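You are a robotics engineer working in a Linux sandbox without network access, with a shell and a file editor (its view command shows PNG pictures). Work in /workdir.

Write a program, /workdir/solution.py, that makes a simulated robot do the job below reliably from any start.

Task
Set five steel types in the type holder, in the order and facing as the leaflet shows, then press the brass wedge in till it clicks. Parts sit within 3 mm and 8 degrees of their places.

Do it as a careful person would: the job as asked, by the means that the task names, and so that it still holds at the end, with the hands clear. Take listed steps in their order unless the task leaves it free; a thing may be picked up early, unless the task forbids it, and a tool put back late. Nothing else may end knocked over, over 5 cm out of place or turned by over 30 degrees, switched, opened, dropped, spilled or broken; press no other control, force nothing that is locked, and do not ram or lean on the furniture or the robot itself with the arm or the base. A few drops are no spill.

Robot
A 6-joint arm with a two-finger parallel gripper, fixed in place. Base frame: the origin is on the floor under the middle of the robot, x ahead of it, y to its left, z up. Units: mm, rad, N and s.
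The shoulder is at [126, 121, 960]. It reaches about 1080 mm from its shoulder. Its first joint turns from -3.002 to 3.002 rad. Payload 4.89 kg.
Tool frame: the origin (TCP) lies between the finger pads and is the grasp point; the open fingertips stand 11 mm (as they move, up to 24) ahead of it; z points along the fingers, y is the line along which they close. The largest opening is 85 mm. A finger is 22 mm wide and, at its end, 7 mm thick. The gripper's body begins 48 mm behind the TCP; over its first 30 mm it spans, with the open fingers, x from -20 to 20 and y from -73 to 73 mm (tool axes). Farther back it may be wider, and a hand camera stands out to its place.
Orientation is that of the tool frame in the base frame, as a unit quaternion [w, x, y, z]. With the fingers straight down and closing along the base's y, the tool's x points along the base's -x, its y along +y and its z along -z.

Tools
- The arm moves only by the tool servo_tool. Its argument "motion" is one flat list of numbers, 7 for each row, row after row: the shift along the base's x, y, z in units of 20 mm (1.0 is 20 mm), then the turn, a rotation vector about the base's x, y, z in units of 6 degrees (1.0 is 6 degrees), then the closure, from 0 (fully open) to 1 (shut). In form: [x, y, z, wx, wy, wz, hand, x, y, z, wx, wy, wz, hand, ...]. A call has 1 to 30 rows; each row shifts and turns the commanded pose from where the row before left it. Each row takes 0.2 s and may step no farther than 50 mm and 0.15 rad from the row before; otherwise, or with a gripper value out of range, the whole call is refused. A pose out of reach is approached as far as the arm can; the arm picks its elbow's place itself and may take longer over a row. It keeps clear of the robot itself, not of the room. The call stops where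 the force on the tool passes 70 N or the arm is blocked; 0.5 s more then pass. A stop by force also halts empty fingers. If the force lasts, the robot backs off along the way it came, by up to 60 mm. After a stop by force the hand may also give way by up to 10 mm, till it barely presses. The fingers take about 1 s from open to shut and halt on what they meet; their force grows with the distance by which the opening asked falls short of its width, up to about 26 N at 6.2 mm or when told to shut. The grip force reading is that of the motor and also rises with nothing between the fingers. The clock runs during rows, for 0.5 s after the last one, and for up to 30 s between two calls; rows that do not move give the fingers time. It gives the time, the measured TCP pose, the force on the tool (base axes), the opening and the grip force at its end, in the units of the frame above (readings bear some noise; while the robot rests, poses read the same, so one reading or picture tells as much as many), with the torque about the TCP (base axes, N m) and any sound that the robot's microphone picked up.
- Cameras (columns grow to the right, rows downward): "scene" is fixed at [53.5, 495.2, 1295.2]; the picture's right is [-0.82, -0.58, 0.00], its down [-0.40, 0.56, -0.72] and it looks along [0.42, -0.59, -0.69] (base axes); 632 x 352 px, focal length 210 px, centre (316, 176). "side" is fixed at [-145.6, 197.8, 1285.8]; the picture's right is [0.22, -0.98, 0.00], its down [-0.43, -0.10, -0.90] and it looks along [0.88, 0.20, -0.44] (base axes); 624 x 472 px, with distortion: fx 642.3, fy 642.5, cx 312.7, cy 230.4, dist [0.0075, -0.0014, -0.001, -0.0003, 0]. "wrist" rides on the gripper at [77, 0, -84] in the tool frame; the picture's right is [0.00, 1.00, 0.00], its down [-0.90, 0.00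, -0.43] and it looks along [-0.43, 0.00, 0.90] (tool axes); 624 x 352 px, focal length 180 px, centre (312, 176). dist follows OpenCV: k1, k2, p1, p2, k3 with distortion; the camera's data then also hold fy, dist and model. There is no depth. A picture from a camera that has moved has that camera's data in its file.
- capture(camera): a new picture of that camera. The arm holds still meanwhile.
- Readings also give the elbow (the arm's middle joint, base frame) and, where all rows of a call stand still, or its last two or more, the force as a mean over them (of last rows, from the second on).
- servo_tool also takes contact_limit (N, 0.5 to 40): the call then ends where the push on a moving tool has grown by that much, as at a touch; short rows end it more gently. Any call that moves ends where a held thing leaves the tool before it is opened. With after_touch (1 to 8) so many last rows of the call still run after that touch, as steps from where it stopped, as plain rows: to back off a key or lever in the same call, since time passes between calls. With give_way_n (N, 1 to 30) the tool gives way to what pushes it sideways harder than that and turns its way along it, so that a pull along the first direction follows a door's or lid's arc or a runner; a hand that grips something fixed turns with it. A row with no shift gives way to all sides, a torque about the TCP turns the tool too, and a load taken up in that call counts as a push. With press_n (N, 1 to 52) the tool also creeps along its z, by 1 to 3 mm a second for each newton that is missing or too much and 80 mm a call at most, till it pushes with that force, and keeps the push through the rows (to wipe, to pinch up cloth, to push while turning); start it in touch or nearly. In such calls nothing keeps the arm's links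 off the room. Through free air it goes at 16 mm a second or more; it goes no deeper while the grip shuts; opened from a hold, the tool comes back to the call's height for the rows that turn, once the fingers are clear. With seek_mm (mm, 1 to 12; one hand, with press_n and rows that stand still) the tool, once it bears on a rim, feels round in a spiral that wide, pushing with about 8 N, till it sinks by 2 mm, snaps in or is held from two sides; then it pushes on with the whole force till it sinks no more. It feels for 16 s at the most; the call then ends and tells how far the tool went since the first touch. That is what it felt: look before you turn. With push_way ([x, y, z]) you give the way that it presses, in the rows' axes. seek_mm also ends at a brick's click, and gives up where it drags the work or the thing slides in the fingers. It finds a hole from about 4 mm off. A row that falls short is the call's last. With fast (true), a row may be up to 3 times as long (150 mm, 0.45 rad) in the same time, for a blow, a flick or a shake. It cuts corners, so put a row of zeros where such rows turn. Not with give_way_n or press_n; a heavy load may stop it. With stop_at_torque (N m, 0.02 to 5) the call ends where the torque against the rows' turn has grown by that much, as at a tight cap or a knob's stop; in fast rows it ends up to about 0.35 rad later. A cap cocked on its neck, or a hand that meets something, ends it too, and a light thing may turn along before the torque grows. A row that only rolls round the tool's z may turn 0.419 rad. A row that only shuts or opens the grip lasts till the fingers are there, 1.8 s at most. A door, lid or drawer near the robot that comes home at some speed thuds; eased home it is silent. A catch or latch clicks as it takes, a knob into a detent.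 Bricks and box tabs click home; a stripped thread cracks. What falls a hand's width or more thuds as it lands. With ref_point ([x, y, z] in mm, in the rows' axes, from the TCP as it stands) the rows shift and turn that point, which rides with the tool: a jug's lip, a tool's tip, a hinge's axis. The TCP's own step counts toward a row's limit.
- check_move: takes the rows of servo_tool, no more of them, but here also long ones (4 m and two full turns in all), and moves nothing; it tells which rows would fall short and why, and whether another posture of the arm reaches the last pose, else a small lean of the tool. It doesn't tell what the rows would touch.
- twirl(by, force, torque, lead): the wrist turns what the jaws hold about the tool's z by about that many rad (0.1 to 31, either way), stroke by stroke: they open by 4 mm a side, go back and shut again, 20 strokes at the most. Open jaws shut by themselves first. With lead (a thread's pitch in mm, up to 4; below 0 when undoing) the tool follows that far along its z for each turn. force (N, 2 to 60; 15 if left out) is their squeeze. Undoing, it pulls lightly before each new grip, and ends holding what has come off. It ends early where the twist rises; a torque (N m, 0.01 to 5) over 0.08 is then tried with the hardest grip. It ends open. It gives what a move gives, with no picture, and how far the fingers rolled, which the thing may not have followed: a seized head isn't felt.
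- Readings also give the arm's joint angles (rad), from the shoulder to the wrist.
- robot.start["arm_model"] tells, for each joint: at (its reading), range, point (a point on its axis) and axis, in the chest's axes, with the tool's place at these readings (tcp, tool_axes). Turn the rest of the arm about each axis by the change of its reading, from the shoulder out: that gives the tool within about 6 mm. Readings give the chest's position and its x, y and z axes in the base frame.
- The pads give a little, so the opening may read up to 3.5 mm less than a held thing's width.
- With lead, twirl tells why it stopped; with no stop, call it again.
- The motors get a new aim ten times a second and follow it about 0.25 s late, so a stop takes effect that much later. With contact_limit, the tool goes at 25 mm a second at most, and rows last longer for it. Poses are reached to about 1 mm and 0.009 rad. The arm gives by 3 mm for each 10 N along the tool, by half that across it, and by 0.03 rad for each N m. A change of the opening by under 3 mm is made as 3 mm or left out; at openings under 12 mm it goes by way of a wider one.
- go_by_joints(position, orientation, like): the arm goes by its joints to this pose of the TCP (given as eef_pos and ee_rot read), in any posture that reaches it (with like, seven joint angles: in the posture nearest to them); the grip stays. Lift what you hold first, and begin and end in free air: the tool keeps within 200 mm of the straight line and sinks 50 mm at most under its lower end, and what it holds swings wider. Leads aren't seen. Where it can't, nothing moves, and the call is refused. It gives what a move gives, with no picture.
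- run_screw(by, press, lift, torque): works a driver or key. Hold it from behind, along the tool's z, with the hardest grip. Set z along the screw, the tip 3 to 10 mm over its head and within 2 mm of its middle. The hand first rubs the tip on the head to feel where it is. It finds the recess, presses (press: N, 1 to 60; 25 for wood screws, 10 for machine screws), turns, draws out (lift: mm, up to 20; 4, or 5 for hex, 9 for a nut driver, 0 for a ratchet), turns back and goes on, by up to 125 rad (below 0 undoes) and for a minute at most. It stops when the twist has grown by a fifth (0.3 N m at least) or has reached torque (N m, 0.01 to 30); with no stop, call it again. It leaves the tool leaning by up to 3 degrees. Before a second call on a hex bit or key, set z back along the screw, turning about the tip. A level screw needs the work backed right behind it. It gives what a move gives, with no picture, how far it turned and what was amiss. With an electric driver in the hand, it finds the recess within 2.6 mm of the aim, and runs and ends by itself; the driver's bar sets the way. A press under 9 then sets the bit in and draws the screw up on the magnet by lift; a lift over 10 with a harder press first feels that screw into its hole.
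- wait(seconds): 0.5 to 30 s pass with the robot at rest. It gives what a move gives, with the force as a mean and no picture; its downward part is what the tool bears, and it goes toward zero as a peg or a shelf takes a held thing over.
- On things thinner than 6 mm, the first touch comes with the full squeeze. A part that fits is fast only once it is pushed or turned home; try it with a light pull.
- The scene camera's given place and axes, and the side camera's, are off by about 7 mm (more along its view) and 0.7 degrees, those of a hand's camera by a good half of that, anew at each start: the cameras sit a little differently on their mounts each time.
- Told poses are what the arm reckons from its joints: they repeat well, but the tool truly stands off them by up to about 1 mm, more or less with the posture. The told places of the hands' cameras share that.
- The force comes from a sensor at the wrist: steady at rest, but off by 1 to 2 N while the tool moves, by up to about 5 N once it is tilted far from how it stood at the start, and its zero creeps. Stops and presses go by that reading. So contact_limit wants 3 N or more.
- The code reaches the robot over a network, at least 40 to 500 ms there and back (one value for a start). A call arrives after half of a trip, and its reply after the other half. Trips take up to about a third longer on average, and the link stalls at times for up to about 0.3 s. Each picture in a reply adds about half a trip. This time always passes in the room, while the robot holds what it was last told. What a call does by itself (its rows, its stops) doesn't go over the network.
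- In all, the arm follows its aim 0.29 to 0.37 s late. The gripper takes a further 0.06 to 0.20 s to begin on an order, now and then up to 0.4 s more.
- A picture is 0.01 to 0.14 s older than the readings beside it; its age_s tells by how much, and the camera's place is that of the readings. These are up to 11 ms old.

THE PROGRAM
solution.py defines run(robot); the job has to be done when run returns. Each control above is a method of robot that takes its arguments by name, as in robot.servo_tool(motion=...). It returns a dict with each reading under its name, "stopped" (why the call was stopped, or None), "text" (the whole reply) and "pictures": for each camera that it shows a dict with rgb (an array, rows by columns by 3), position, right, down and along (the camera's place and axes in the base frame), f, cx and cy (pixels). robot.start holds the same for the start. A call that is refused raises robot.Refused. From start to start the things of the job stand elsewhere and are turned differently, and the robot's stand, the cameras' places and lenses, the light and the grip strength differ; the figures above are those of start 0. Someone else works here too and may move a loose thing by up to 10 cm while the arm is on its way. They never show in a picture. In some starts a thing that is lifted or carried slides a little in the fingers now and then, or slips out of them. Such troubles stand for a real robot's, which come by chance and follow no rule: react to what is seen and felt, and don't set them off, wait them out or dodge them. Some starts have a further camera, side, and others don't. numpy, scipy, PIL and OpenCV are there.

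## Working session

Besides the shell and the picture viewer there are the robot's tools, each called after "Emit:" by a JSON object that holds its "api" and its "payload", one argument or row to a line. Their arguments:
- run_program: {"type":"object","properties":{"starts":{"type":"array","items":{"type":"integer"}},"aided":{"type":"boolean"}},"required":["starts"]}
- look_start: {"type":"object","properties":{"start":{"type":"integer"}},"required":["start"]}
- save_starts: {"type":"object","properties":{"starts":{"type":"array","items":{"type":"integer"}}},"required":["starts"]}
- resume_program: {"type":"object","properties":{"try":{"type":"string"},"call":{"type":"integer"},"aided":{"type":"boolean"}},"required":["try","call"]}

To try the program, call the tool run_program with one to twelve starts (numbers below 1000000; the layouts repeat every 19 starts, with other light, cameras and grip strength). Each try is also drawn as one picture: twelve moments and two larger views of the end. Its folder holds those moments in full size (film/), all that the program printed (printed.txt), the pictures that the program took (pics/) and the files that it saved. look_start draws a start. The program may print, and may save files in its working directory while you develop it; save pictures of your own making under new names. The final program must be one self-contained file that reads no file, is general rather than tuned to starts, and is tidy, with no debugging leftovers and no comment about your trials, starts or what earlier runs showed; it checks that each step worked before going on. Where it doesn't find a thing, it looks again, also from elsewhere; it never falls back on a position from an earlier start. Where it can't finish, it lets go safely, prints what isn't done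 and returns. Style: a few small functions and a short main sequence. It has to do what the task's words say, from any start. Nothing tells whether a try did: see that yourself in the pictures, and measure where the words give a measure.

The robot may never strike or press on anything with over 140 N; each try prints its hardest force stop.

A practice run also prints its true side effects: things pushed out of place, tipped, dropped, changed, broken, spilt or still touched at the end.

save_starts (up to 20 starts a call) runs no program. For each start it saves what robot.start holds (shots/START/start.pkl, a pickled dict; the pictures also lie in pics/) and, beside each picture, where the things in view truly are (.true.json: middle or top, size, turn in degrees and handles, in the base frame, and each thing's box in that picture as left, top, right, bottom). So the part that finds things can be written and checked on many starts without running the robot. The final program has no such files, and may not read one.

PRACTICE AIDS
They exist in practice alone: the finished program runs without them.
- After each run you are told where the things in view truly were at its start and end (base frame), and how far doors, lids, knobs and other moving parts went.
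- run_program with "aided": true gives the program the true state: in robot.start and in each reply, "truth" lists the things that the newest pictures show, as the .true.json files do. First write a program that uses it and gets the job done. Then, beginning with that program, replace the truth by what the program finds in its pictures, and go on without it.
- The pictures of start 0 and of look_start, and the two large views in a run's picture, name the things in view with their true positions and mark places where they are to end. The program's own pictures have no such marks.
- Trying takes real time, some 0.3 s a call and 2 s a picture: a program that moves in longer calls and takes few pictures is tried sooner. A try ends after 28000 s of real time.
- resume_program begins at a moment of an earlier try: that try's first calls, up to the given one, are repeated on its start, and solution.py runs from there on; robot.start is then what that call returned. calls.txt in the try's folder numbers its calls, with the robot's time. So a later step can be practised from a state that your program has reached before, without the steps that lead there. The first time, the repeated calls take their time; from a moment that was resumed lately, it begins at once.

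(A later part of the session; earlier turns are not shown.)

```bash
cd /workdir/dev; cat p7_job.py
```

```text
# ---------------------------------------------------------------- looking

# The views that cover the bay: x and y of the target in the holder's frame, heading, slope and distance.
SURVEY = [(0, 0, 0, 30, 170), (-150, 0, 0, 25, 290), (150, 0, 0, 25, 290), (0, -110, 90, 25, 290),
          (0, 0, 90, 40, 190), (-90, 110, 90, 25, 290), (130, 110, 90, 25, 290), (-150, 0, 180, 25, 290),
          (100, 0, 180, 25, 270), (0, 0, -90, 35, 200), (-60, 110, -90, 10, 280), (0, -110, -90, 30, 290)]


def photo(arm):
    return View(arm.robot.capture(camera="wrist")["pictures"]["wrist"], arm.pose)


def viewpoints(target, heading, slope, distance):
    """Tool poses whose camera sees the target, those nearest to the wanted view first."""
    yaw, pitch, roll, ray = grid(heading + np.arange(-180, 180, 20), range(-40, 41, 10), (-20, 0, 20), (-25, -14)).T
    T = turn("z", yaw) @ turn("y", -pitch) @ turn("x", roll) @ DOWN
    sight = (T @ CAMERA @ turn("x", -ray))[:, :3, 2]
    T[:, :3, 3] = target - distance * sight - (T @ CAMERA)[:, :3, 3]
    wanted = (turn("z", heading) @ turn("y", -slope) @ DOWN)[:3, 2]
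    cost = np.degrees(np.arccos(np.clip(sight @ wanted, -1, 1)))
    cost += .15 * np.hypot(pitch, roll) + .1 * np.abs(yaw - heading) + .5 * (ray + 25)
    return T[np.argsort(cost)]


def look(arm, bench, target, heading, slope, distance):
    """A list with one view of the target, about along this heading and slope; empty if none is free."""
    obstacles = bench.shunned()
    poses = viewpoints(target, heading, slope, distance)
    for pose in poses[room(poses, arm.opening, obstacles) > 8][:8]:
        if arm.go(pose, obstacles):
            return [photo(arm)]
    return []


def confirm_holder(arm, pose):
    """Looks at a blue plate from above and from both sides. Returns the bench around it if it is the type holder's."""
    views = look(arm, Bench(pose), pose[:3, 3], bearing(pose[:, 3]), 15, 380)
    score, pose = match_holder(views, pose) if views else (0, None)
    if score < .35:
        return None
    bench = Bench(pose)
    for side in (90, -90):
        views += look(arm, bench, bench.point(0, 1.2 * side, 0), bench.heading + side, 30, 380)
    score, pose = match_holder(views, pose)
    bench = Bench(pose)
    return bench if score > .45 and bench.orient(views) > .35 else None


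def find_holder(arm):
    """Sweeps round, high over the bench, till the holder is found."""
    start = arm.pose
    floor = [box(np.eye(4), (-3000, 3000), (-3000, 3000), (0, min(start[2, 3], 1045) - 30))]
    headings = [bearing(start[:, 3]) + swung for swung in (0, 45, -45, -90, 90, -135, 135)]
    for pitch, heading in itertools.product((35, 15), [heading for heading in headings if abs(heading) < 112]):
        pose = turn("z", heading) @ shift(540, 0, 1090) @ turn("y", -pitch) @ DOWN
        if not arm.go(pose, floor):
            continue
        for plate in spot_holders(photo(arm)):
            bench = confirm_holder(arm, plate)
            if bench:
                return bench
            arm.step(z=max(1090 - arm.aim[2, 3], 1))
    raise Trouble("the type holder was not found")


def overview(arm, bench, turned=0):
    """Takes new views of the whole bay, their headings turned by so much."""
    arm.grip(85)
    bench.views = []
    for x, y, heading, slope, distance in SURVEY:
        bench.views += look(arm, bench, bench.point(x, y, 0), bench.heading + heading + turned, slope, distance)
    if len(bench.views) < 4:
        raise Trouble("the camera cannot be brought over the bench")


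def find_parts(bench, wide=BAY):
    """Notes where each loose part may be, going by the overview."""
    loose, views = [part for part in bench.parts if not part.seated], bench.blanked(bench.views)
    for part in loose:
        part.pose, part.leads = None, []
    spots = bench.spots(4, wide)
    areas = [(spots[~bench.on_holder(spots)], 7), (spots[bench.on_holder(spots)], 2)]
    for part in loose:
        guesses = [pose for area, count in areas for pose in part.guesses(views, area, bench.ground, count)]
        for score, pose in part.search(views, guesses, bench.ground, bench.solid(part)):
            if score > .05 and all(np.linalg.norm((pose - lead)[:3, 3]) > 25 for lead in part.leads):
                part.leads.append(pose)
        part.next_lead()


def survey(arm, bench):
    """Measures the holder, the camera's mount, the blocks, the leaflet and the parts."""
    overview(arm, bench)
    met = bench.calibrate(bench.views)
    if met < .25 or bench.orient(bench.views) < .35:
        raise Trouble("the holder could not be measured")
    bench.fit_blocks(bench.views)
    find_parts(bench)


def close_views(arm, bench, part):
    """Three near views of the part from different sides, those with the least in the way."""
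    target, points = part.pose[:3, 3] + 8 * UP, apply(part.pose, part.shape.points)
    headings = bearing(target) + np.arange(-180, 180, 30)
    eyes = target - 135 * (turn("z", headings) @ turn("y", -35) @ DOWN)[:, :3, 2]
    merit = np.array([unhidden(eye, points, bench.solid(part)).mean() for eye in eyes]) - np.abs(np.arange(-6, 6)) / 25
    views = []
    for _ in range(3):
        heading = headings[np.argmax(merit)]
        merit[np.cos(np.radians(headings - heading)) > .8] -= 2
        views += look(arm, bench, target, heading, 35, 135)
    return bench.blanked(views)


def inspect(arm, bench, part):
    """Measures the part from near by, with its facing if it stands. Returns whether it was there."""
    arm.grip(85)
    views = close_views(arm, bench, part)
    if len(views) < 2:
        return False
    spots = apply(part.pose, [(0, 0, 12)]) + grid(np.arange(-24, 25, 3), np.arange(-24, 25, 3), [0])
    guesses = [part.pose, *part.guesses(views, spots, bench.ground, 3)]
    score, pose = part.search(views, guesses, bench.ground, bench.solid(part))[0]
    if score < .1:
        return False
    part.pose = pose
    if part.is_type and pose[2, 2] > .99:
        match = part.sign_match(pose, views)
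        part.pose = pose @ turn("z", 90 * np.argmax(match))
        return match.max() > .75
    return True


def locate(arm, bench, part):
    """Looks for the part where it may be, and then all over the bay from other sides."""
    for turned in (0, 35, -35, 70, None):
        while part.pose is not None:
            if inspect(arm, bench, part):
                return
            part.next_lead()
        if turned is not None:
            overview(arm, bench, turned)
            find_parts(bench, BAY + abs(turned))
    raise Trouble(f"the {part.name} part was not found")


def sits(bench, part, views):
    """Whether the views show the part in its seat, and a type the right way round."""
    seat = bench.holder @ SEATS[part.name]
    if part.is_type:
        match = np.max([part.sign_match(seat @ shift(.7), [view], np.arange(-1.6, 1.7, .4)) for view in views], axis=0)
        return match[0] > .75 and np.argmax(match) == 0
    return looks_like(views, part.name, apply(seat, grid([-4, 0, 4], [-8, 0, 8], [26]))) > .25


def check_seats(arm, bench):
    """Looks at the holder. A part that does not sit, and all after it, count as loose again."""
    arm.grip(85)
    doubtful, views = [part for part in bench.parts if part.seated], []
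    for heading, slope in [(90, 25), (-90, 25), (45, 15), (135, 15), (90, 40)]:
        if doubtful:
            views += look(arm, bench, bench.point(0, 0, 66), bench.heading + heading, slope, 130)
        if len(views) > 1:
            doubtful = [part for part in doubtful if not sits(bench, part, views)]
    if doubtful:
        print(f"The {doubtful[0].name} part does not sit right.")
        for part in bench.parts[bench.parts.index(doubtful[0]):]:
            part.seated = False
    return not doubtful


# ---------------------------------------------------------------- handling

def bulk(held):
    """A box round a part that has this pose in the tool's frame."""
    return box(held, (-7, 7), (-11, 11), (-26, 26))


def rise(arm, bench, *boxes):
    arm.follow(line(arm.aim, lifted(arm.aim, bench, *boxes), 15))


def release(arm, bench):
    """Opens the fingers a little if they are shut, and takes them up and clear."""
    if arm.opening == 0:
        arm.grip(max(arm.width, 14) + SLACK)
    rise(arm, bench)


def pick(arm, bench, move):
    """Grips the part and lifts it."""
    part, at = move.part, move.part.pose @ move.grasp
    if not arm.go(lifted(at, bench), bench.shunned()):
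        raise Mishap(f"the hand did not get over the {part.name} part")
    if len(part.failed) < 3 and part.gone(photo(arm), bench.solid(part)):
        raise Mishap(f"the {part.name} part has been moved")
    arm.grip(move.width + SLACK)
    if arm.follow(line(arm.aim, at, 8), rest=3, contact_limit=5):
        raise Mishap(f"the fingers met something at the {part.name} part")
    arm.grip(0)
    if not move.width - 4 < arm.width < move.width + 2:
        raise Mishap(f"the fingers missed the {part.name} part")
    part.pose, part.leads = None, []
    rise(arm, bench, bulk(inverse(move.grasp)))


def sink(arm, level):
    """Lowers the hand toward this level, yielding sideways, till its load stands. Returns how far short that is."""
    idle = arm.force
    arm.step(z=level - 4 - arm.aim[2, 3], contact_limit=5)
    for _ in range(25):
        arm.step(z=-2, rest=3)
        push = arm.force - idle
        if push[2] > 14 or push[2] > 5 + np.hypot(*push[:2]) or arm.pose[2, 3] < level - 6:
            break
        if np.hypot(*push[:2]) > 1.5:
            arm.step(*np.clip(.15 * push[:2], -1, 1))
    short = arm.pose[2, 3] - level
    arm.step(z=arm.pose[2, 3] - arm.aim[2, 3] + .5)
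    return short


def put(arm, bench, move, goal):
    """Brings the held part over the goal and lowers it; if it catches, tries beside. Returns whether it went down."""
    at, load = goal @ move.grasp, bulk(inverse(move.grasp))
    if not arm.go(lifted(at, bench, load), bench.shunned(), load):
        return False
    for x, y in [(0, 0), (0, 1.5), (0, -1.5), (2, 0), (-2, 0), (4, 0), (-4, 0), (0, 3), (0, -3)]:
        beside = shift(*bench.holder[:3, :2] @ [x, y]) @ at
        arm.step(*(beside - arm.aim)[:2, 3], rest=3)
        if sink(arm, at[2, 3]) < 14:
            return True
        arm.step(z=8)
    rise(arm, bench, load)
    return False


def carry_out(arm, bench, move):
    """Takes the part to the move's goal; a type enters the slot beside its seat and is slid up to its neighbour."""
    part, origin = move.part, move.part.pose
    slides = move.seating and part.is_type
    part.failed.append(move.grasp)
    pick(arm, bench, move)
    arm.clicked = False
    if not put(arm, bench, move, move.goal @ shift(ENTRY * slides)):
        if not put(arm, bench, move, origin):
            raise Trouble(f"the {part.name} part could not be put down")
        part.pose = origin
        raise Mishap(f"the {part.name} part did not go in")
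    if slides:
        arm.step(z=1)
        arm.follow(line(arm.aim, shift(*-(ENTRY + 5) * bench.holder[:3, 0]) @ arm.aim, 1), contact_limit=5)
    part.pose, part.seated = move.goal, move.seating
    part.failed.pop()
    release(arm, bench)


def next_move(arm, bench):
    """A move for the next part in the leaflet's order, or for another that is in its way."""
    part, *others = [part for part in bench.parts if not part.seated]
    on_holder = [other for other in others[::-1] if other.pose is not None and bench.on_holder([other.pose[:3, 3]])]
    for candidate in on_holder + [part]:
        locate(arm, bench, candidate)
        move = plan(bench, candidate, aside=candidate is not part)
        if move:
            return move
    places = np.array([part.pose, bench.holder @ SEATS[part.name]])[:, :3, 3]
    gaps = {other: np.linalg.norm(places - other.pose[:3, 3], axis=1).min()
            for other in others if other.pose is not None}
    for other in sorted(gaps, key=gaps.get):
        if gaps[other] < 100:
            locate(arm, bench, other)
            move = plan(bench, other, aside=True)
            if move:
                return move
    raise Trouble(f"the {part.name} part cannot be gripped")


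def set_parts(arm, bench):
    """Seats the types in their order and then the wedge, and recovers from mishaps."""
    for _ in range(60):
        try:
            move = next_move(arm, bench)
            carry_out(arm, bench, move)
            if move.seating and check_seats(arm, bench) and bench.parts[-1].seated:
                return
        except Mishap as mishap:
            print(f"Looking again: {mishap}.")
            release(arm, bench)
            overview(arm, bench)
            check_seats(arm, bench)
            find_parts(bench)
    raise Trouble("too many tries")


def press_wedge(arm, bench):
    """Presses on the wedge's head with shut fingertips till it clicks."""
    wedge = bench.parts[-1]
    top = bench.holder @ SEATS[wedge.name] @ shift(1, 0, 26)
    poses = np.array([top @ turn("z", yaw) @ turn("y", lean) @ DOWN @ shift(-9 * np.sign(lean), 0, -fingertip(0))
                      for lean in (0, 8, -8, 16, -16) for yaw in (90, -90)])
    arm.grip(0)
    for at in poses[bench.room(shift(z=5) @ poses, 0, wedge) > 1]:
        if not arm.go(shift(z=20) @ at, bench.shunned()):
            continue
        idle = arm.force
        arm.step(z=-28, contact_limit=5)
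        for _ in range(30):
            if arm.clicked or arm.force[2] - idle[2] > 45 or arm.pose[2, 3] < at[2, 3] - 5:
                break
            arm.step(z=-1.5)
        rise(arm, bench)
        if arm.clicked:
            return
    raise Trouble("the wedge did not click")


def let_go(arm):
    """Sets down whatever is held, and takes the hand up."""
    with contextlib.suppress(Trouble, arm.robot.Refused):
        if arm.holds():
            arm.step(z=-250, contact_limit=5)
            arm.grip(arm.width + SLACK)
        arm.step(z=80)


def run(robot):
    arm, bench = Arm(robot), None
    try:
        bench = find_holder(arm)
        survey(arm, bench)
        set_parts(arm, bench)
        press_wedge(arm, bench)
        if not check_seats(arm, bench):
            raise Trouble("a part has left its seat")
        arm.step(z=60)
        print("The five types are set and the wedge has clicked in.")
    except (Trouble, robot.Refused) as trouble:
        let_go(arm)
        loose = [part.name for part in bench.parts if not part.seated] if bench else list(SEATS)
        print(f"The job is not done: {trouble}. Parts not set: {', '.join(loose) or 'none'}.")
```

```bash
cd /workdir/dev; cat p1_geom.py p2_arm.py p4_parts.py
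```

```text
"""Sets five steel types in the type holder and presses the brass wedge home."""
import collections
import contextlib
import itertools

import cv2
import numpy as np
from scipy.spatial.transform import Rotation


class Trouble(Exception):
    """The job cannot go on."""


class Mishap(Trouble):
    """A step did not work and may be tried again."""


# ---------------------------------------------------------------- poses and boxes

def shift(x=0., y=0., z=0.):
    x, y, z = np.broadcast_arrays(x, y, z)
    T = np.zeros(x.shape + (4, 4)) + np.eye(4)
    T[..., :3, 3] = np.stack([x, y, z], -1)
    return T


def turn(axis, degrees):
    i, j = {"x": (1, 2), "y": (2, 0), "z": (0, 1)}[axis]
    a = np.radians(degrees)
    T = np.zeros(np.shape(a) + (4, 4)) + np.eye(4)
    T[..., i, i] = T[..., j, j] = np.cos(a)
    T[..., j, i], T[..., i, j] = np.sin(a), -np.sin(a)
    return T


def twist(six):
    """The pose with this shift (mm) and rotation vector (degrees)."""
    T = shift(*six[:3])
    T[:3, :3] = Rotation.from_rotvec(six[3:], degrees=True).as_matrix()
    return T


def difference(A, B):
    """Shift and rotation vector (degrees) from pose A to pose B, in base axes."""
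    spin = Rotation.from_matrix(B[:3, :3] @ A[:3, :3].T).as_rotvec(degrees=True)
    return np.r_[B[:3, 3] - A[:3, 3], spin]


def nudged(T, six):
    """Pose T shifted, and turned about its own origin, in base axes."""
    N = twist(six) @ shift(*-T[:3, 3]) @ T
    N[:3, 3] += T[:3, 3]
    return N


def inverse(T):
    N = np.zeros_like(T) + np.eye(4)
    N[..., :3, :3] = np.swapaxes(T[..., :3, :3], -1, -2)
    N[..., :3, 3:] = -N[..., :3, :3] @ T[..., :3, 3:]
    return N


def apply(T, points):
    return np.asarray(points, float) @ np.swapaxes(T[..., :3, :3], -1, -2) + T[..., None, :3, 3]


def unit(v):
    return v / np.maximum(np.linalg.norm(v, axis=-1, keepdims=True), 1e-9)


def bearing(v):
    return np.degrees(np.arctan2(v[1], v[0]))


def box(frame, x, y, z):
    """A box with these spans in a frame, as its pose and half sizes."""
    spans = np.array([x, y, z], float)
    return frame @ shift(*spans.mean(1)), np.abs(spans[:, 1] - spans[:, 0]) / 2


def separation(A, a, B, b):
    """Gap along the best separating axis between boxes (A, a) and (B, b), pair by pair."""
    M = inverse(A) @ B
    R, t = M[:, :3, :3], M[:, :3, 3]
    S = np.abs(R)
    u, v = [1, 2, 0], [2, 0, 1]
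    own = np.abs(t) - a - np.einsum("nij,nj->ni", S, b)
    other = np.abs(np.einsum("nij,ni->nj", R, t)) - b - np.einsum("nij,ni->nj", S, a)
    cross = (np.abs(t[:, v, None] * R[:, u] - t[:, u, None] * R[:, v])
             - a[:, u, None] * S[:, v] - a[:, v, None] * S[:, u]
             - b[:, None, u] * S[:, :, v] - b[:, None, v] * S[:, :, u])
    cross = np.where(S < .999, cross / np.sqrt(np.maximum(1 - R ** 2, 1e-6)), -np.inf)
    return np.max([own.max(1), other.max(1), cross.max((1, 2))], axis=0)


def clearance(moving, fixed, enough=20.):
    """For each of n poses of the moving boxes, their least gap to the fixed ones."""
    A, a = np.stack([m[0] for m in moving], 1), np.array([m[1] for m in moving])
    B, b = np.array([f[0] for f in fixed]), np.array([f[1] for f in fixed])
    local = np.abs(apply(inverse(B), A[..., :3, 3].reshape(-1, 3))) - b[:, None]
    near = local.max(2).reshape(len(B), len(A), -1) < np.linalg.norm(a, axis=1) + enough
    k, n, m = np.nonzero(near)
    least = np.full(len(A), enough)
    if len(n):
        np.minimum.at(least, n, separation(A[n, m], a[m], B[k], b[k]))
    return least


# ---------------------------------------------------------------- the arm's build

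SHOULDER = np.array([60., 0., 960.])
UPPER_ARM, FOREARM, SIDE_STEP, WRIST, HAND = 425., 392., 134., 100., 242.1
JOINT_RANGE = np.array([[-166, 166], [-90, 108], [9, 160], [-62, 268], [22, 158], [-171, 171]])
DOWN = turn("y", 180)
CAMERA = shift(77, 0, -84) @ turn("y", -25.5) @ turn("z", 90)
UP = np.array([0., 0., 1.])


def links(q):
    """Frames of the forearm, the wrist and the tool at joint angles q (degrees)."""
    q = np.moveaxis(q, -1, 0)
    fore = (shift(*SHOULDER) @ turn("z", q[0]) @ turn("y", q[1])
            @ shift(0, SIDE_STEP, UPPER_ARM) @ turn("y", q[2]) @ shift(z=FOREARM))
    wrist = fore @ turn("y", -q[3]) @ shift(WRIST)
    return fore, wrist, wrist @ turn("x", 90 - q[4]) @ shift(z=-HAND) @ turn("z", -q[5]) @ DOWN


def joints(T):
    """Joint angles for tool poses T with the elbow up; the arm is stretched where T is too far."""
    z = T[..., :3, 2]
    w = T[..., :3, 3] - HAND * z - SHOULDER
    out = np.sqrt(np.maximum(w[..., 0] ** 2 + w[..., 1] ** 2 - SIDE_STEP ** 2, 1.))
    q1 = np.arctan2(w[..., 1], w[..., 0]) - np.arctan2(SIDE_STEP, out)
    c, s = np.cos(q1), np.sin(q1)
    lean = np.arctan2(-c * z[..., 0] - s * z[..., 1], -z[..., 2])
    q5 = np.arccos(np.clip(c * z[..., 1] - s * z[..., 0], -1, 1))
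    r, h = out - WRIST * np.cos(lean), w[..., 2] + WRIST * np.sin(lean)
    q3 = np.arccos(np.clip((r * r + h * h - UPPER_ARM ** 2 - FOREARM ** 2)
                           / (2 * UPPER_ARM * FOREARM), -1, 1))
    q2 = np.arctan2(r, h) - np.arctan2(FOREARM * np.sin(q3), UPPER_ARM + FOREARM * np.cos(q3))
    q = np.degrees(np.stack([q1, q2, q3, q2 + q3 - lean, q5, 0 * q1], -1))
    rest = inverse(links(q)[2]) @ T
    q[..., 5] = np.degrees(np.arctan2(rest[..., 1, 0], rest[..., 0, 0]))
    return q


def fingertip(opening):
    """How far the fingertips stand ahead of the TCP."""
    return np.sqrt(57.5 ** 2 - (opening / 2 - 5.7) ** 2) - 33.3


def finger_boxes(T, opening):
    tip, y = fingertip(opening), opening / 2
    return [box(T, (-x, x), (side * inner, side * outer), z) for side in (-1, 1)
            for x, inner, outer, z in [(11, y, y + 7.5, (tip - 38, tip)),
                                       (8, y + 7, y + 14, (tip - 38, tip - 2)),
                                       (14, y + 2, y + 32, (tip - 58, tip - 36)),
                                       (20, y, max(y + 32, 63), (-92, tip - 52))]]


def robot_boxes(q, opening):
    """The boxes of hand and wrist at joint angles q, with margins on all but the fingers."""
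    fore, wrist, T = links(q)
    return finger_boxes(T, opening) + [
        box(T, (-23, 23), (-42, 42), (-80, -45)),
        box(T, (-41, 41), (-41, 41), (-300, -72)),
        box(T, (-58, -35), (-18, 18), (-122, -74)),
        box(T, (35, 80), (-8, 8), (-118, -84)),
        box(T @ CAMERA, (-19, 19), (-19, 19), (-32, 6)),
        box(wrist, (-170, 50), (-50, 50), (-50, 50)),
        box(wrist, (-150, -50), (-195, -40), (-50, 50)),
        box(fore, (-55, 55), (-182, -72), (-FOREARM, 0))]


def room(T, opening, obstacles, load=None, enough=10.):
    """Clearance of the robot, and of a box held in the tool frame, at poses T; below 0 if barred."""
    q = joints(T)
    fine = np.all((q > JOINT_RANGE[:, 0]) & (q < JOINT_RANGE[:, 1]), axis=-1)
    free = np.full(len(T), -99.)
    if fine.any():
        held = [(T[fine] @ load[0], load[1])] if load else []
        free[fine] = clearance(robot_boxes(q[fine], opening) + held, obstacles, enough)
    return free


def line(A, B, step=10.):
    """Poses along the straight way from A to B, without A."""
    d = difference(A, B)
    n = int(max(np.linalg.norm(d[:3]) / step, np.linalg.norm(d[3:]) / 6)) + 1
    return np.array([nudged(A, d * (i + 1) / n) for i in range(n)])


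def swing(A, B):
    """Poses along an arc round the base from A to B, without A, that keeps the wrist from winding up."""
    def poses(count):
        T = links(np.linspace(joints(A), joints(B), count + 1))[2]
        radius, angle, z = np.linspace(*[(np.hypot(*P[:2, 3]), bearing(P[:, 3]), P[2, 3]) for P in (A, B)], count + 1).T
        T[:, :3, 3] = (turn("z", angle) @ shift(radius, 0, z))[:, :3, 3]
        return T
    steps = np.array([difference(P, Q) for P, Q in itertools.pairwise(poses(20))]) / [35, 35, 35, 7.5, 7.5, 7.5]
    return poses(int(20 * np.linalg.norm(steps.reshape(-1, 3), axis=1).max()) + 1)[1:]


# ---------------------------------------------------------------- moving

class Arm:
    """The robot, with the pose that it was last told (aim) and the one that it reads (pose)."""

    def __init__(self, robot):
        self.robot = robot
        self.opening = 85.
        self.clicked = False
        self.note(robot.start)
        self.aim = self.pose

    def note(self, reply):
        w, x, y, z = reply["ee_rot"]
        self.pose = shift(*reply["eef_pos"])
        self.pose[:3, :3] = Rotation.from_quat([x, y, z, w]).as_matrix()
        self.width = reply["grip_width"]
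        self.force = np.array(reply.get("mean force") or reply["contact_force"])
        self.clicked |= any(sound in str(reply.get("heard")) for sound in ("snap", "click"))

    def holds(self):
        return self.opening == 0 and self.width > 5

    def follow(self, poses, rest=2, **options):
        """Takes the tool through the poses. Returns whether a touch or its reach ended the move early."""
        closure = float(np.clip((85.3 - self.opening) / 85.6, 0, 1)) if self.opening else 1.
        poses = list(poses) + [poses[-1]] * rest
        for first in range(0, len(poses), 30):
            way = [self.aim] + poses[first:first + 30]
            rows = [[*difference(A, B) / [20, 20, 20, 6, 6, 6], closure] for A, B in itertools.pairwise(way)]
            reply = self.robot.servo_tool(motion=np.ravel(rows).tolist(), **options)
            self.note(reply)
            stop = reply["stopped"]
            if stop and "as was asked" in stop:
                along = unit((poses[-1] - self.aim)[:3, 3])
                self.aim = shift(*along * (along @ (self.pose - self.aim)[:3, 3])) @ self.aim
                return True
            self.aim = self.pose
            if stop:
                raise Mishap("the part slipped out") if "left the tool" in stop else Trouble(stop)
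            if "out of reach" in reply["text"]:
                return True
            self.aim = way[-1]
        return False

    def step(self, x=0., y=0., z=0., **options):
        way = line(self.aim, shift(x, y, z) @ self.aim, 4 if "contact_limit" in options else 15)
        return self.follow(way, **options)

    def grip(self, opening):
        if opening != self.opening:
            self.opening = opening
            self.follow([self.aim], rest=0)

    def route(self, goal, obstacles, load=None):
        """A free way to the goal, direct or else up, across and down; None if there is none."""
        start = self.aim
        needed = min(6, room(np.array([start, goal]), self.opening, obstacles, load).min() - .5)
        top = max(start[2, 3], goal[2, 3])
        for height in [None] + [top + h for h in (0, 15, 30, 60, 100, 150)]:
            A, B = start.copy(), goal.copy()
            if height:
                A[2, 3] = B[2, 3] = height
            legs = [(A, line(start, A, 30)), (B, swing(A, B)), (goal, line(B, goal, 30))]
            way = [T for last, (end, leg) in zip([start, A, B], legs) if not np.allclose(last, end) for T in leg]
            fine = np.array([T for P, Q in zip([start] + way, way) for T in line(P, Q, 8)] + [goal])
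            if room(fine, self.opening, obstacles, load).min() >= needed:
                return way or [goal]
        return None

    def go(self, goal, obstacles, load=None):
        """Goes to the goal through free air. Returns whether it got there."""
        for _ in range(2):
            way = self.route(goal, obstacles, load)
            if way is None or self.follow(way):
                return False
            miss = np.abs(difference(goal, self.pose)).max()
            if miss < 1.2:
                return True
            self.aim = self.pose
        return miss < 3


# ---------------------------------------------------------------- the loose parts

TYPE = Shape([((-7, 7), (-7, 7), (-24, 1.2)),               # body
              ((-7, 7), (-7, 7), (1.2, 18.6)),              # coloured band
              ((-5.9, 5.9), (-5.9, 5.9), (18.6, 23))],      # top with the sign
             [rim(6.9, 6.9, -23.8), rim(6.9, 6.9, 1.2), rim(6.95, 6.95, 18.6), rim(5.9, 5.9, 22.9)], step=2.)
WEDGE = Shape([((-6.7, 6.7), (-7, 7), (-17, 8.3)),          # body
               ((-6.3, 6.3), (-10.7, 10.7), (8.3, 25.8)),   # head
               ((-4, 4), (-6, 6), (-26, -17))],             # tip
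              [rim(6.2, 10.6, 8.3), rim(6.2, 10.6, 25.7)],
              [rim(4, 6, -25.9), rim(6.7, 7.1, -17), rim(6.7, 7.1, 8.3)], step=2.)
# For each axis along which the fingers can close on a part, the box that they then hold.
TYPE_HOLDS = [((-7, 7), (-7, 7), (-24, 18.6)), ((-7, 7), (-7, 7), (-24, 18.6)), ((-6, 6), (-6, 6), (-24, 24))]
WEDGE_HOLDS = [((-7, 7), (-7, 7), (-17, 26)), ((-6.3, 6.3), (-11, 11), (8.3, 26)), ((-4, 4), (-6, 6), (-26, 26))]
# The strokes of the mirrored sign on each type's top, in the leaflet's order from the left.
SIGNS = {
    "white": [(-2, 4.6), (1.5, 4.6), (1.5, 1.1), (-.3, 1.1), (-1.7, .1),
              (-2, -1.3), (-1.2, -3), (.5, -3.6), (2.6, -2.7)],
    "blue": [(2.7, 2.9), (2.1, 4.1), (.5, 4.7), (-1, 3.9), (-1.5, 2), (-.6, -.1), (2.5, -3.5), (-2.4, -3.5)],
    "green": [(2.3, 4.6), (-2.5, 4.6), (1.5, -3.6)],
    "yellow": [(-1.3, -3.6), (-1.5, 4.9), (3, -.4), (-2.7, -.4)],
    "red": [(-3.4, 4.5), (3.4, 4.5), (0, 4.5), (0, -3.7)],
}
LYING = np.concatenate([turn("z", np.arange(0, 360, 12)) @ turn("y", 90 + pitch)
                        for pitch in (0, -10, 10, -22, 22, -40, 40)])
# On its edge, the wedge rests on its head and its tip.
ON_EDGE = turn("z", 90) @ turn("x", -8.3)


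def grid(*axes):
    return np.stack(np.meshgrid(*axes, indexing="ij"), -1).reshape(-1, len(axes)).astype(float)


def skin(spans):
    """Points and normals on the four long faces of a box."""
    (_, x), (_, y), (low, high) = spans
    local = grid([-1, 1], [-.75, 0, .75], np.linspace(low + 1.5, high - 1.5, 4))
    points = np.r_[local, local[:, [1, 0, 2]]] * [x, y, 1]
    return points, np.r_[local * [1, 0, 0], local[:, [1, 0, 2]] * [0, 1, 0]]


def peaks(spots, votes, count):
    """The best spots round each of the highest peaks of the votes."""
    best = []
    for _ in range(count):
        far = np.linalg.norm(spots - spots[np.argmax(votes)], axis=1)
        best += list(np.argsort(-votes * (far < 14))[:24])
        votes = votes * (far > 14)
    return spots[best]


def liking(poses):
    """Standing or lying flat is likelier than leaning."""
    return np.where(np.abs(poses[..., 2, :3]).max(-1) > .9995, 1., .85)


class Part:
    """A type, named by the colour of its band, or the brass wedge."""

    def __init__(self, name):
        self.name = name
        self.is_type = name in SIGNS
        self.shape = TYPE if self.is_type else WEDGE
        self.paints = ("steel", name) if self.is_type else (name, name, name)
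        self.pose, self.seated = None, False
        self.leads, self.failed = [], []

    def boxes(self):
        return [] if self.pose is None else self.shape.boxes(self.pose)

    def next_lead(self):
        self.pose = self.leads.pop(0) if self.leads else None

    def dropped(self, poses, ground):
        """The poses, lowered or raised till they touch the ground."""
        points = apply(poses, np.vstack([grid(*spans) for spans in self.shape.solids]))
        return shift(z=(ground(points) - points[..., 2]).max(-1)) @ poses

    def painted(self, poses, views):
        """How well the views show the part's colours at each pose."""
        scores = []
        for paint, spans in zip(self.paints, self.shape.solids):
            points, normals = skin(spans)
            scores.append(looks_like(views, paint, apply(poses, points), normals @ np.swapaxes(poses[:, :3, :3], 1, 2)))
        score = np.prod(scores, axis=0) ** (1 / len(scores))
        if self.is_type:
            return score
        # An upright wedge stands in a hole and shows little but its head.
        top = looks_like(views, self.name, apply(poses, grid([-5, 0, 5], [-9, 0, 9], [26])))
        return np.where(poses[:, 2, 2] > .99, top * np.sqrt(scores[1]), score)

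    def guesses(self, views, spots, ground, count):
        """Rough resting poses, standing and lying, that have the band or head over one of the spots."""
        mark = 10 if self.is_type else 17
        spots = np.c_[spots[:, :2], ground(spots)]
        around = (turn("z", np.arange(0, 360, 24)) @ shift(21, 0, 7))[:, None, :3, 3]
        for attitudes, heights, body in [(turn("z", [0, 45]), (26, 34, 42), grid([0], [0], [6, 12, 18])[None]),
                                         (LYING, (7, 14, 21), around)]:
            votes = np.max([looks_like(views, self.name, spots[:, None] + h * UP) for h in heights], axis=0)
            best = np.argsort(-votes)[:2500]
            votes = (votes[best] * looks_like(views, self.paints[0], spots[best, None, None] + body).max(1)
                     * (1 - looks_like(views, self.name, spots[best, None] + around[:, 0])) ** 2)
            poses = shift(*peaks(spots[best], votes, 2 * count).T)[:, None] @ attitudes @ shift(z=-mark)
            poses = self.dropped(poses.reshape(-1, 4, 4), ground)
            score = (looks_like(views, self.name, apply(poses, grid([0], [0], [mark - 5, mark, mark + 5])))
                     * looks_like(views, self.paints[0], apply(poses, grid([0], [0], [-8, -15, -21]))))
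            poses = poses[np.argsort(-score * liking(poses))[:2000]]
            score = self.painted(poses, views) * liking(poses)
            for _ in range(count):
                pose = poses[np.argmax(score)]
                far = np.linalg.norm(poses[:, :3, 3] - pose[:3, 3], axis=1)
                score[far < 50] *= .8
                score[(far < 10) & (poses[:, :3, 2] @ pose[:3, 2] > .995)] = 0
                yield pose

    def refined(self, pose, views, ground, others):
        """The score and the pose near a rough one that fits the views best."""
        near = grid([-3, 0, 3], [-3, 0, 3], [-8, 0, 8])
        for x, y, yaw in (near.T, near.T / 2):
            poses = shift(x, y) @ shift(*pose[:3, 3]) @ turn("z", yaw) @ shift(*-pose[:3, 3]) @ pose
            poses = self.dropped(poses, ground)
            pose = poses[np.argmax(self.painted(poses, views))]
        lean = 3 * (liking(pose) < 1)
        pose, edges = fit(self.shape, pose, views, [3, 3, lean, lean, lean, 8], [5, 3, 2, 2, 1.5, 1.5], others)
        return edges * self.painted(pose[None], views)[0] * liking(pose), pose

    def search(self, views, guesses, ground, others):
        """Scores and poses near the guesses that the views allow, the best first."""
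        found = [(0., None)]
        for guess in guesses:
            clear = [view for view in views if view.sees(apply(guess, [(0, 0, 12)]), others)[0]]
            if guess[2, 2] > .9:
                rolls = turn("z", range(0, 90 if self.is_type else 180, 30))
            else:
                rolls = [np.eye(4)] + [ON_EDGE] * (not self.is_type)
            found += [self.refined(guess @ roll, clear, ground, others) for roll in rolls if len(clear) > 1]
        return sorted(found, key=lambda f: -f[0])

    def gone(self, view, others):
        """Whether the view shows bare wood where the band or head was."""
        points, normals = skin(self.shape.solids[1])
        points, normals = apply(self.pose, points), normals @ self.pose[:3, :3].T
        seen = view.sees(points, others) & (np.sum(unit(view.eye - points) * normals, axis=1) > .3)
        bare = sample(view.like("wood") - view.like(self.name), view.project(points[seen]))
        return len(bare) > 5 and bare.mean() > .4

    def sign_match(self, pose, views, play=(-.6, 0, .6)):
        """How well the type's top shows its sign, for each quarter turn of the pose."""
        drawn = np.zeros((120, 120), np.float32)
        cv2.polylines(drawn, [np.int32(10 * np.array(SIGNS[self.name])[:, ::-1] + 60)], False, 1., 22)
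        top = grid(np.arange(-4.5, 4.6, .5), np.arange(-5, 5.1, .5), [23.7])
        wanted = sample(cv2.GaussianBlur(drawn, (0, 0), 6), 10 * top[:, 1::-1] + 60)
        wanted = unit(wanted - wanted.mean())
        slid = shift(*grid(play, play).T)
        points = apply((pose @ turn("z", [0, 90, 180, 270]))[:, None] @ slid, top)
        seen = [sample(view.shade, view.project(points)).mean(-1) for view in views]
        return np.mean([(unit(s - s.mean(-1, keepdims=True)) @ wanted).max(1) for s in seen], axis=0)
```

```bash
cd /workdir/dev; cat p3_see.py; cat dbg.py; cat build.sh ../rep.sh
```

```text
# ---------------------------------------------------------------- pictures

ROWS_OVER_FINGERS, ROWS_BETWEEN_FINGERS = 194, 280
# Mean and spread of log(red / green), log(blue / green) and log brightness, the bench's wood being 0.
PAINTS = {
    "wood": [((0, 0, -.05), (.06, .08, .3))],
    "plate": [((-.48, .65, -.3), (.14, .12, .4))],
    "steel": [((0, .1, -1.5), (.12, .2, .35)), ((-.3, .5, -1.7), (.15, .15, .3)),
              ((-.19, .37, -.8), (.06, .08, .35)), ((-.19, .4, -.2), (.06, .08, .15))],
    "brass": [((0, -.33, -.1), (.05, .08, .35)), ((.17, -.57, -.8), (.06, .11, .3)),
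              ((-.1, -.17, .45), (.06, .08, .13)), ((-.2, .1, .65), (.06, .16, .12))],
    "white": [((-.14, .27, .3), (.06, .08, .3)), ((-.2, .37, .72), (.05, .07, .2))],
    "blue": [((-.53, .97, -.55), (.18, .13, .45))],
    "green": [((-.72, -.36, -.7), (.2, .15, .45))],
    "yellow": [((.05, -1.2, -.3), (.1, .22, .45))],
    "red": [((1.07, .11, -.7), (.25, .13, .5))],
}


class View:
    """A picture of the hand camera, with its colours as logarithms relative to the bench's wood."""

    mount = CAMERA

    def __init__(self, picture, tool):
        self.tool, self.f = tool, picture["f"]
        self.centre = np.array([picture["cx"], picture["cy"]]) - .5
        rgb = picture["rgb"].astype(np.float32) + 10
        log = np.log(rgb)
        r, g, b = np.moveaxis(log, -1, 0)
        woody = (r - g > .08) & (r - g < .45) & (g - b > .15) & (g - b < .7) & (g > 4)
        wood = np.median(rgb[woody], axis=0) if woody.sum() > 500 else np.float32([170, 135, 95])
        r, g, b = np.moveaxis(log - np.log(wood), -1, 0)
        self.colour = np.dstack([r - g, b - g, np.log((rgb / wood).mean(2))])
        self.shade = np.sqrt(rgb / wood)
        self.maps = {}
        self.pixels = np.dstack(np.mgrid[:len(rgb), :rgb.shape[1]][::-1]).astype(np.float32)
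        self.usable = np.float32(self.frames(self.pixels))

    def like(self, paint):
        """How much each pixel looks like the paint, from 0 to 1."""
        if paint not in self.maps:
            far = np.min([(((self.colour - mean) / spread) ** 2).sum(2) for mean, spread in PAINTS[paint]], 0)
            self.maps[paint] = np.float32(1 / (1 + (far / 5) ** 3))
        return self.maps[paint]

    @property
    def eye(self):
        return (self.tool @ self.mount)[:3, 3]

    def project(self, points, mount=None):
        p = apply(inverse(self.tool @ (self.mount if mount is None else mount)), points)
        return self.centre + self.f * p[..., :2] / np.maximum(p[..., 2:], 1e-3)

    def rays(self, uv):
        return np.c_[(uv - self.centre) / self.f, np.ones(len(uv))] @ (self.tool @ self.mount)[:3, :3].T

    def blank(self, boxes, height):
        """Leaves the pixels that show these boxes, on a bench of this height, out of the search for colours."""
        coarse = self.pixels[2::4, 2::4]
        rays = self.rays(coarse.reshape(-1, 2))
        clear = unhidden(self.eye, self.eye + rays * (height - self.eye[2]) / np.minimum(rays[:, 2:], -.05), boxes)
        self.usable *= cv2.resize(np.float32(clear).reshape(coarse.shape[:2]), self.usable.shape[::-1])

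    def frames(self, uv):
        """Which pixels lie in the picture, clear of the open fingers."""
        u, v = np.moveaxis(uv, -1, 0)
        return (np.abs(u - self.centre[0]) < self.centre[0] - 3) & (v > 2) & (
            v < np.where(np.abs(u - self.centre[0]) < 48, ROWS_BETWEEN_FINGERS, ROWS_OVER_FINGERS))

    def sees(self, points, boxes):
        seen = self.frames(self.project(points))
        seen[seen] = unhidden(self.eye, points[seen], boxes)
        return seen


def unhidden(eye, points, boxes):
    """Which points lie behind none of the boxes."""
    back, half = inverse(np.array([b[0] for b in boxes])), np.array([b[1] for b in boxes])[:, None] - .2
    start = apply(back, [eye])
    ray = apply(back, points) - start + 1e-9
    a, b = (-half - start) / ray, (half - start) / ray
    enter, leave = np.minimum(a, b).max(-1), np.maximum(a, b).min(-1)
    return np.all((enter > leave) | (enter > 1) | (leave < 0), axis=0)


def sample(image, uv):
    flat = np.float32(uv).reshape(-1, 2)
    padded = np.resize(flat, (len(flat) // 1000 + 1, 1000, 2))
    values = cv2.remap(image, padded, None, cv2.INTER_LINEAR, borderMode=cv2.BORDER_REPLICATE)
    return values.reshape(-1, *image.shape[2:])[:len(flat)].reshape(uv.shape[:-1] + image.shape[2:])


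def looks_like(views, paint, points, normals=None):
    """For each set of points, how much they look like the paint in the views that they face."""
    total, count = 0., 0.
    for view in views:
        uv = view.project(points)
        weight = sample(view.usable, uv)
        if normals is not None:
            weight *= np.maximum(np.sum(unit(view.eye - points) * normals, axis=-1) - .15, 0)
        total += np.sum(weight * sample(view.like(paint), uv), axis=-1)
        count += np.sum(weight, axis=-1)
    return total / (count + (.5 if normals is None else .1) * points.shape[-2])


# ---------------------------------------------------------------- fitting shapes to edges

def rim(x, y, z):
    return np.array([[-x, -y, z], [x, -y, z], [x, y, z], [-x, y, z]], float)


class Shape:
    """Solid boxes, and points with directions along the edges of stacks of rectangular rims."""

    def __init__(self, solids, *stacks, step=2.5):
        self.solids = solids
        ends = [pair for rims in stacks for r in rims for pair in zip(r, np.roll(r, 1, 0))]
        ends += [pair for rims in stacks for r, s in zip(rims, rims[1:]) for pair in zip(r, s)]
        counts = [int(np.linalg.norm(b - a) / step) for a, b in ends]
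        self.points = np.array([a + (b - a) * (i + .5) / n for (a, b), n in zip(ends, counts) for i in range(n)])
        self.ways = np.repeat([unit(b - a) for a, b in ends], counts, axis=0)

    def boxes(self, pose):
        return [box(pose, *spans) for spans in self.solids]


def nearest_edges(image, uv, along, reach):
    """Offset across each edge point to the strongest step of colour near it, and that step's weight."""
    across = along[:, ::-1] * [1, -1]
    steps = np.arange(-reach - .75, reach + .8, .25)
    strip = (uv[:, None, None] + steps[:, None, None] * across[:, None, None]
             + np.array([-1, 0, 1])[:, None] * along[:, None, None])
    profile = sample(image, strip).mean(2)
    slope = np.linalg.norm(profile[:, 6:] - profile[:, :-6], axis=-1)
    best = np.argmax(slope * np.exp(-.5 * (steps[3:-3] / reach / 1.5) ** 2), axis=1)
    inner = np.clip(best, 1, slope.shape[1] - 2)
    left, peak, right = (slope[np.arange(len(uv)), inner + k] for k in (-1, 0, 1))
    offset = steps[3:-3][inner] + np.clip((right - left) / (8 * np.maximum(2 * peak - left - right, 1e-6)), -.25, .25)
    return across, offset, (best == inner) * peak ** 2 / (peak ** 2 + .12 ** 2)


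def fit(shape, pose, views, freedom, reaches, others=(), image=lambda view: view.shade, calibrate=False):
    """Moves the pose, and the camera's mount if asked, till the shape's edges lie on those in the views.

    Freedom gives the spread allowed for shift and turn. Returns the pose and the share of edges met.
    """
    spread = np.r_[freedom, np.array([3, 3, 8, .6, .6, .6]) * calibrate]
    free = np.diag(spread)[spread > 0] / 100
    moved = np.zeros(len(free))
    for reach in reaches:
        rows = []
        for view in views:
            seen = view.sees(apply(pose, shape.points), shape.boxes(pose) + list(others))
            if seen.sum() < 5:
                continue
            local = shape.points[seen]
            uv = view.project(apply(pose, local))
            along = unit(view.project(apply(pose, local + shape.ways[seen])) - uv)
            across, offset, weight = nearest_edges(image(view), uv, along, reach)
            trials = [view.project(apply(nudged(pose, d[:6]), local), View.mount @ twist(d[6:])) for d in free]
            rows.append(np.c_[100 * np.sum((trials - uv) * across, axis=-1).T, offset, weight])
        if not rows:
            return pose, 0.
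        rows = np.vstack(rows)
        J, offset, weight, step = rows[:, :-2], rows[:, -2], rows[:, -1], 0 * moved
        for _ in range(4):
            w = weight / (1 + ((offset - J @ step) / (.3 * reach)) ** 2)
            step = np.linalg.solve(J.T * w @ J + np.eye(len(free)), J.T * w @ offset - moved)
        moved += step
        change = 100 * step @ free
        pose, View.mount = nudged(pose, change[:6]), View.mount @ twist(change[6:])
    return pose, float(np.mean(weight * np.exp(-2 * (offset - J @ step) ** 2)))


# ======== dev wrapper
import pickle, time, traceback
np.set_printoptions(precision=1, suppress=True, linewidth=170)
import builtins
def print(*a, **k):
    if str(a[0]).startswith(('The ', 'Looking')): builtins.print(str(a[0])[:60])
    with open('dbg.txt', 'a') as f: builtins.print(*a, file=f, **k)
_G = dict(truth={}, log=[], bench=None, n=0)
_NAME = lambda n: 'brass wedge' if n == 'brass' else n + ' steel type'
class _Robot:
    def __init__(s, r): s.r = r; s.start = r.start; s.Refused = r.Refused
    def capture(s, **k):
        r = s.r.capture(**k); _G['n'] += 1; _G['pic'] = r['pictures']['wrist']
        for t in r.get('truth') or []:
            if t['name'] in map(_NAME, SEATS) or t['name'] in ('wedge block',):
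                o = _G['truth'].get(t['name'])
                if o and np.linalg.norm(np.subtract(o['centre'], t['centre'])) > 1.8 and _G.get('held') != t['name']:
                    print('  TRUTH moved', t['name'], _rel(o['centre']), '->', _rel(t['centre']), t['yaw'], t['tilt'], 'pic', _G['n'])
                _G['truth'][t['name']] = t
        return r
    def servo_tool(s, **k):
        r = s.r.servo_tool(**k); _G['t'] = r['time']; _G['text'] = r['text']
        extra = {a: b for a, b in r.items() if a not in s.start and a not in ('mean force', 'truth', 'stopped', 'text') and b and not a.startswith(('joints allow', 'stopped', 'out of'))}
        if extra or (r['stopped'] and 'as much as was asked' not in r['stopped']): print('  REPLY', r['time'], (r['stopped'] or '')[:60], extra)
        return r
def _rel(c):
    return apply(inverse(_G['bench'].holder), [c])[0] if _G['bench'] else c
def _err(p):
    t = _G['truth'].get(_NAME(p.name))
    if p.pose is None or not t: return f'{p.name} ?'
    return f"{p.name} e{np.linalg.norm(p.pose[:3,3]-t['centre']):.1f}"
def _wrap(name, after):
    f = globals()[name]
    def g(*a, **k):
        t = time.process_time(); r = f(*a, **k); after(r, time.process_time() - t, *a); return r
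    globals()[name] = g
def _photo(r, dt, arm):
    _G['log'].append(dict(n=_G['n'], tool=arm.pose, opening=arm.opening, width=arm.width, mount=View.mount, truth=dict(_G['truth']), held=_G.get('held'), grasp=_G.get('grasp'),
        stack=[f.name for f in traceback.extract_stack() if f.name not in ('g', '_photo')][-5:], holder=_G['bench'] and _G['bench'].holder))
_wrap('photo', _photo)
def _fh(b, dt, arm): _G['bench'] = b; print('holder', b.holder[:3, 3], round(bearing(b.holder[:, 0]), 1), 'pics', _G['n'], 't', _G['t'])
_wrap('find_holder', _fh)
_wrap('survey', lambda r, dt, arm, b: print('survey', len(b.views), b.holder[:3, 3], round(bearing(b.holder[:, 0]), 1), 'mount', difference(np.eye(4), inverse(CAMERA) @ View.mount), f'cpu {dt:.0f}'))
_wrap('find_parts', lambda r, dt, b, *a: print('  found', *[_err(p) for p in b.parts if not p.seated]))
_S = Part.search
def _search(s, *a):
    r = _S(s, *a); s.score = r[0][0]; return r
Part.search = _search
def _insp(r, dt, arm, b, p):
    t = _G['truth'].get(_NAME(p.name)); y = ''
    if t and p.pose is not None and p.pose[2, 2] > .99: y = f"yaw err {(bearing(p.pose[:,0])-t['yaw']+180)%360-180:.0f}"
    print('  inspect', r, _err(p), f'score {p.score:.2f}', y, _rel(p.pose[:3, 3]), 'pic', _G['n'])
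_wrap('inspect', _insp)
def _plan(m, dt, b, p, *a):
    if m is None: return print('  plan None', p.name)
    tl = lambda T: round(np.degrees(np.arccos(np.clip(-T[2, 2], -1, 1))))
    print(f'  plan {p.name} seat={m.seating} cost {m.cost:.1f} w{m.width} tilt {tl(p.pose@m.grasp)}/{tl(m.goal@m.grasp)} tip', apply(m.grasp, [(0, 0, fingertip(m.width))])[0], 'goal', _rel(m.goal[:3, 3]), f'cpu {dt:.0f}')
    _G['grasp'] = m.grasp
_wrap('plan', _plan)
_pick = pick
def pick(arm, bench, move):
    _G['held'] = _NAME(move.part.name); _pick(arm, bench, move)
_sink = sink
def sink(arm, level):
    if _G.pop('first', None):
        photo(arm); L = _G['log'][-1]; t = L['truth'].get(_G['held'])
        if t: print('  in hand err', apply(inverse(L['tool'] @ inverse(_G['grasp'])), [t['centre']])[0], 'tilt', t['tilt'], 'yaw', t['yaw'], 'w', arm.width, 'pic', _G['n'])
    r = _sink(arm, level); print('    sink', round(r, 1), arm.force); return r
_put = put
def put(arm, bench, move, goal):
    _G['first'] = True; return _put(arm, bench, move, goal)
_sits = sits
def sits(bench, part, views):
    r = _sits(bench, part, views); t = _G['truth'].get(_NAME(part.name))
    if not r: print('  sits False', part.name, len(views), t and (_rel(t['centre']), t['yaw'], t['tilt']), 'pic', _G['n'])
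    return r
_go = Arm.go
def _g(arm, goal, *a):
    r = _go(arm, goal, *a)
    if not r or not np.allclose(arm.aim, goal): print('  go', r, difference(goal, arm.pose), joints(goal).round())
    return r
Arm.go = _g
def _rl(r, dt, *a):
    _G['truth'].pop(_G.get('held'), None); _G['held'] = None
_wrap('release', _rl)
_run = run
def run(robot):
    try: _run(_Robot(robot))
    except Exception: print(traceback.format_exc()[-700:]); builtins.print(traceback.format_exc()[-100:])
    print('END t', _G.get('t'), 'pics', _G['n'], 'cpu', round(time.process_time()), *[f"\n  {n.split()[0]} {_rel(t['centre'])} {t['yaw']} {t['tilt']}" for n, t in _G['truth'].items() if n != 'wedge block'])
    pickle.dump(_G['log'], open('log.pkl', 'wb'))
cd /workdir/dev
cat p1_geom.py p2_arm.py p3_see.py p4_parts.py p5_bench.py p6_plan.py p7_job.py > clean.py
if [ "$1" = clean ]; then cp clean.py ../solution.py; else cat clean.py dbg.py > ../solution.py; fi
python -c "import ast;ast.parse(open('/workdir/solution.py').read())"; wc -l clean.py
# short report of a batch
for d in /workdir/runs/$1_start*; do python - $d <<'P'
import sys,re
d=sys.argv[1]; T=open(d+'/dbg.txt').read().split('\n'); out=[]
for i,l in enumerate(T):
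    if 'TRUTH' in l or 'inspect False' in l or 'sits False' in l or 'plan None' in l or '  go ' in l or 'Error' in l: out.append(re.sub(r'\s+',' ',l)[:95])
    elif l.startswith('Looking'): out.append(l[19:48])
    elif 'found' in l and (max([float(x) for x in re.findall(r'e(\d+\.\d)',l)]+[0])>4 or '?' in l): out.append(l.strip())
    elif 'inspect True' in l and max([float(x) for x in re.findall(r'e(\d+\.\d)',l)]+[0])>2.5: out.append(re.sub(r'\s+',' ',l))
    elif 'inspect True' in l and float(re.findall(r'score (\S+)',l)[0])<.16: out.append(re.sub(r'\s+',' ',l))
    elif 'hover' in l and float(l.split()[-1])<.25: out.append(l.strip())
    elif 'sink' in l and abs(float(l.split()[1]))>3: out.append(re.sub(r'\s+',' ',l))
    elif 'in hand' in l and (max(abs(float(x)) for x in l.split('[')[1].split(']')[0].split())>3.5 or 4<int(l.split('tilt')[1].split()[0])<80): out.append(re.sub(r'\s+',' ',l))
    elif l.startswith(('The ','END')): out.append(l[:40] if 'five' not in l else 'OK')
print(d.split('_')[-1],sum('plan' in l for l in T),'moves:',' | '.join(out))
P
done
```

```bash
cd /workdir/dev; cat t25.py t26.py data2.py ed.py; ls; ls ../runs | tail -25
```

```text
exec(open('clean.py').read())
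from data2 import *
import sys,re
np.set_printoptions(precision=1,suppress=True)
for d in sys.argv[1:]:
    L=load(d); View.mount=L[-1]['mount']; b=Bench(L[-1]['holder'])
    V=[View(pic(l),l['tool']) for l in groups(L,'overview')[0]]; b.orient(V); b.fit_blocks(V); out=d[8:]
    for name,e,sc,n in re.findall(r'inspect \w+ (\w+) e(\S+) score (\S+).*pic (\d+)',open(d+'/dbg.txt').read()):
        g=L[int(n)-3:int(n)]; c=np.array(g[-1]['truth'][NAME(name)]['centre']); V=b.blanked([View(pic(l),l['tool']) for l in g]); p=Part(name)
        spots=c+grid(np.arange(-24,25,3),np.arange(-24,25,3),[0])+[1,1,0]
        s,P=p.search(V,p.guesses(V,spots,b.ground,3),b.ground,b.solid())[0]
        out+=f" {name[:2]}:{sc}>{s:.2f}"+(f"(e{np.linalg.norm(P[:3,3]-c):.0f})" if np.linalg.norm(P[:3,3]-c)>2.5 else '')
    print(out.replace('0.','.'))
L=load('../runs/018_start96'); print([l['truth'].get('wedge block') for l in L if 'wedge block' in l['truth']][0])
exec(open('clean.py').read())
from data2 import *
import sys
L=load(sys.argv[1]); T=[]
for n in sys.argv[2:]:
    p=pic(L[int(n)-1])['rgb'][:230,112:512].copy(); cv2.putText(p,n,(5,20),0,.7,(255,0,0),2); T.append(p)
while len(T)%4: T.append(T[0]*0)
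cv2.imwrite('/tmp/a.png',np.vstack([np.hstack(T[i:i+4]) for i in range(0,len(T),4)])[...,::-1])
import glob,pickle,json,numpy as np,cv2
def load(d):
    L=pickle.load(open(d+'/log.pkl','rb')); F=sorted(glob.glob(d+'/pics/*wrist.png'),key=lambda f:int(f.split('/')[-1].split('_')[0]))[1:]
    assert len(L)==len(F),(d,len(L),len(F))
    for l,f in zip(L,F): l['file']=f
    return L
def pic(l):
    j=json.load(open(l['file'][:-3]+'json')); return dict(rgb=cv2.imread(l['file'])[...,::-1].copy(),f=j['f'],cx=j['cx'],cy=j['cy'])
def groups(L,tag):
    out=[];cur=[]
    for l in L:
        if tag in l['stack']: 
            cur.append(l)
            if tag=='close_views' and len(cur)==3: out.append(cur);cur=[]
        elif cur: out.append(cur);cur=[]
    return out+[cur]*bool(cur)
NAME=lambda n:'brass wedge' if n=='brass' else n+' steel type'
def sub(f,*pairs):
    s=open(f).read()
    for a,b in pairs:
        if isinstance(a,tuple):
            i=s.index(a[0]); j=s.index(a[1],i) if a[1] else len(s); s=s[:i]+b+s[j:]
        else:
            assert s.count(a)==1,(f,a,s.count(a)); s=s.replace(a,b)
    open(f,'w').write(s)
LF.pkl
ba.py
benches.pkl
build.sh
cal.pkl
cal_003.pkl
cal_005.pkl
clean.py
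data.py
data2.py
dbg.py
ed.py
lay.py
mont.py
orth.py
p1_geom.py
p2_arm.py
p3_see.py
p4_parts.py
p5_bench.py
p6_plan.py
p7_job.py
poses.pkl
stat.pkl
t1.py
t10.py
t11.py
t12.py
t13.py
t14.py
t15.py
t16.py
t17.py
t18.py
t19.py
t2.py
t20.py
t21.py
t22.py
t23.py
t24.py
t25.py
t26.py
t3.py
t4.py
t5.py
t6.py
t7.py
t8.py
t9.py
vis.py
x1.py
x2.py
x3.py
x4.py
xlib.py
017_start45
017_start46
017_start48
017_start51
017_start54
017_start67
018_start100
018_start101
018_start102
018_start103
018_start104
018_start95
018_start96
018_start97
018_start98
018_start99
019_start105
019_start106
019_start107
019_start108
019_start109
019_start110
019_start111
019_start112
019_start113
```

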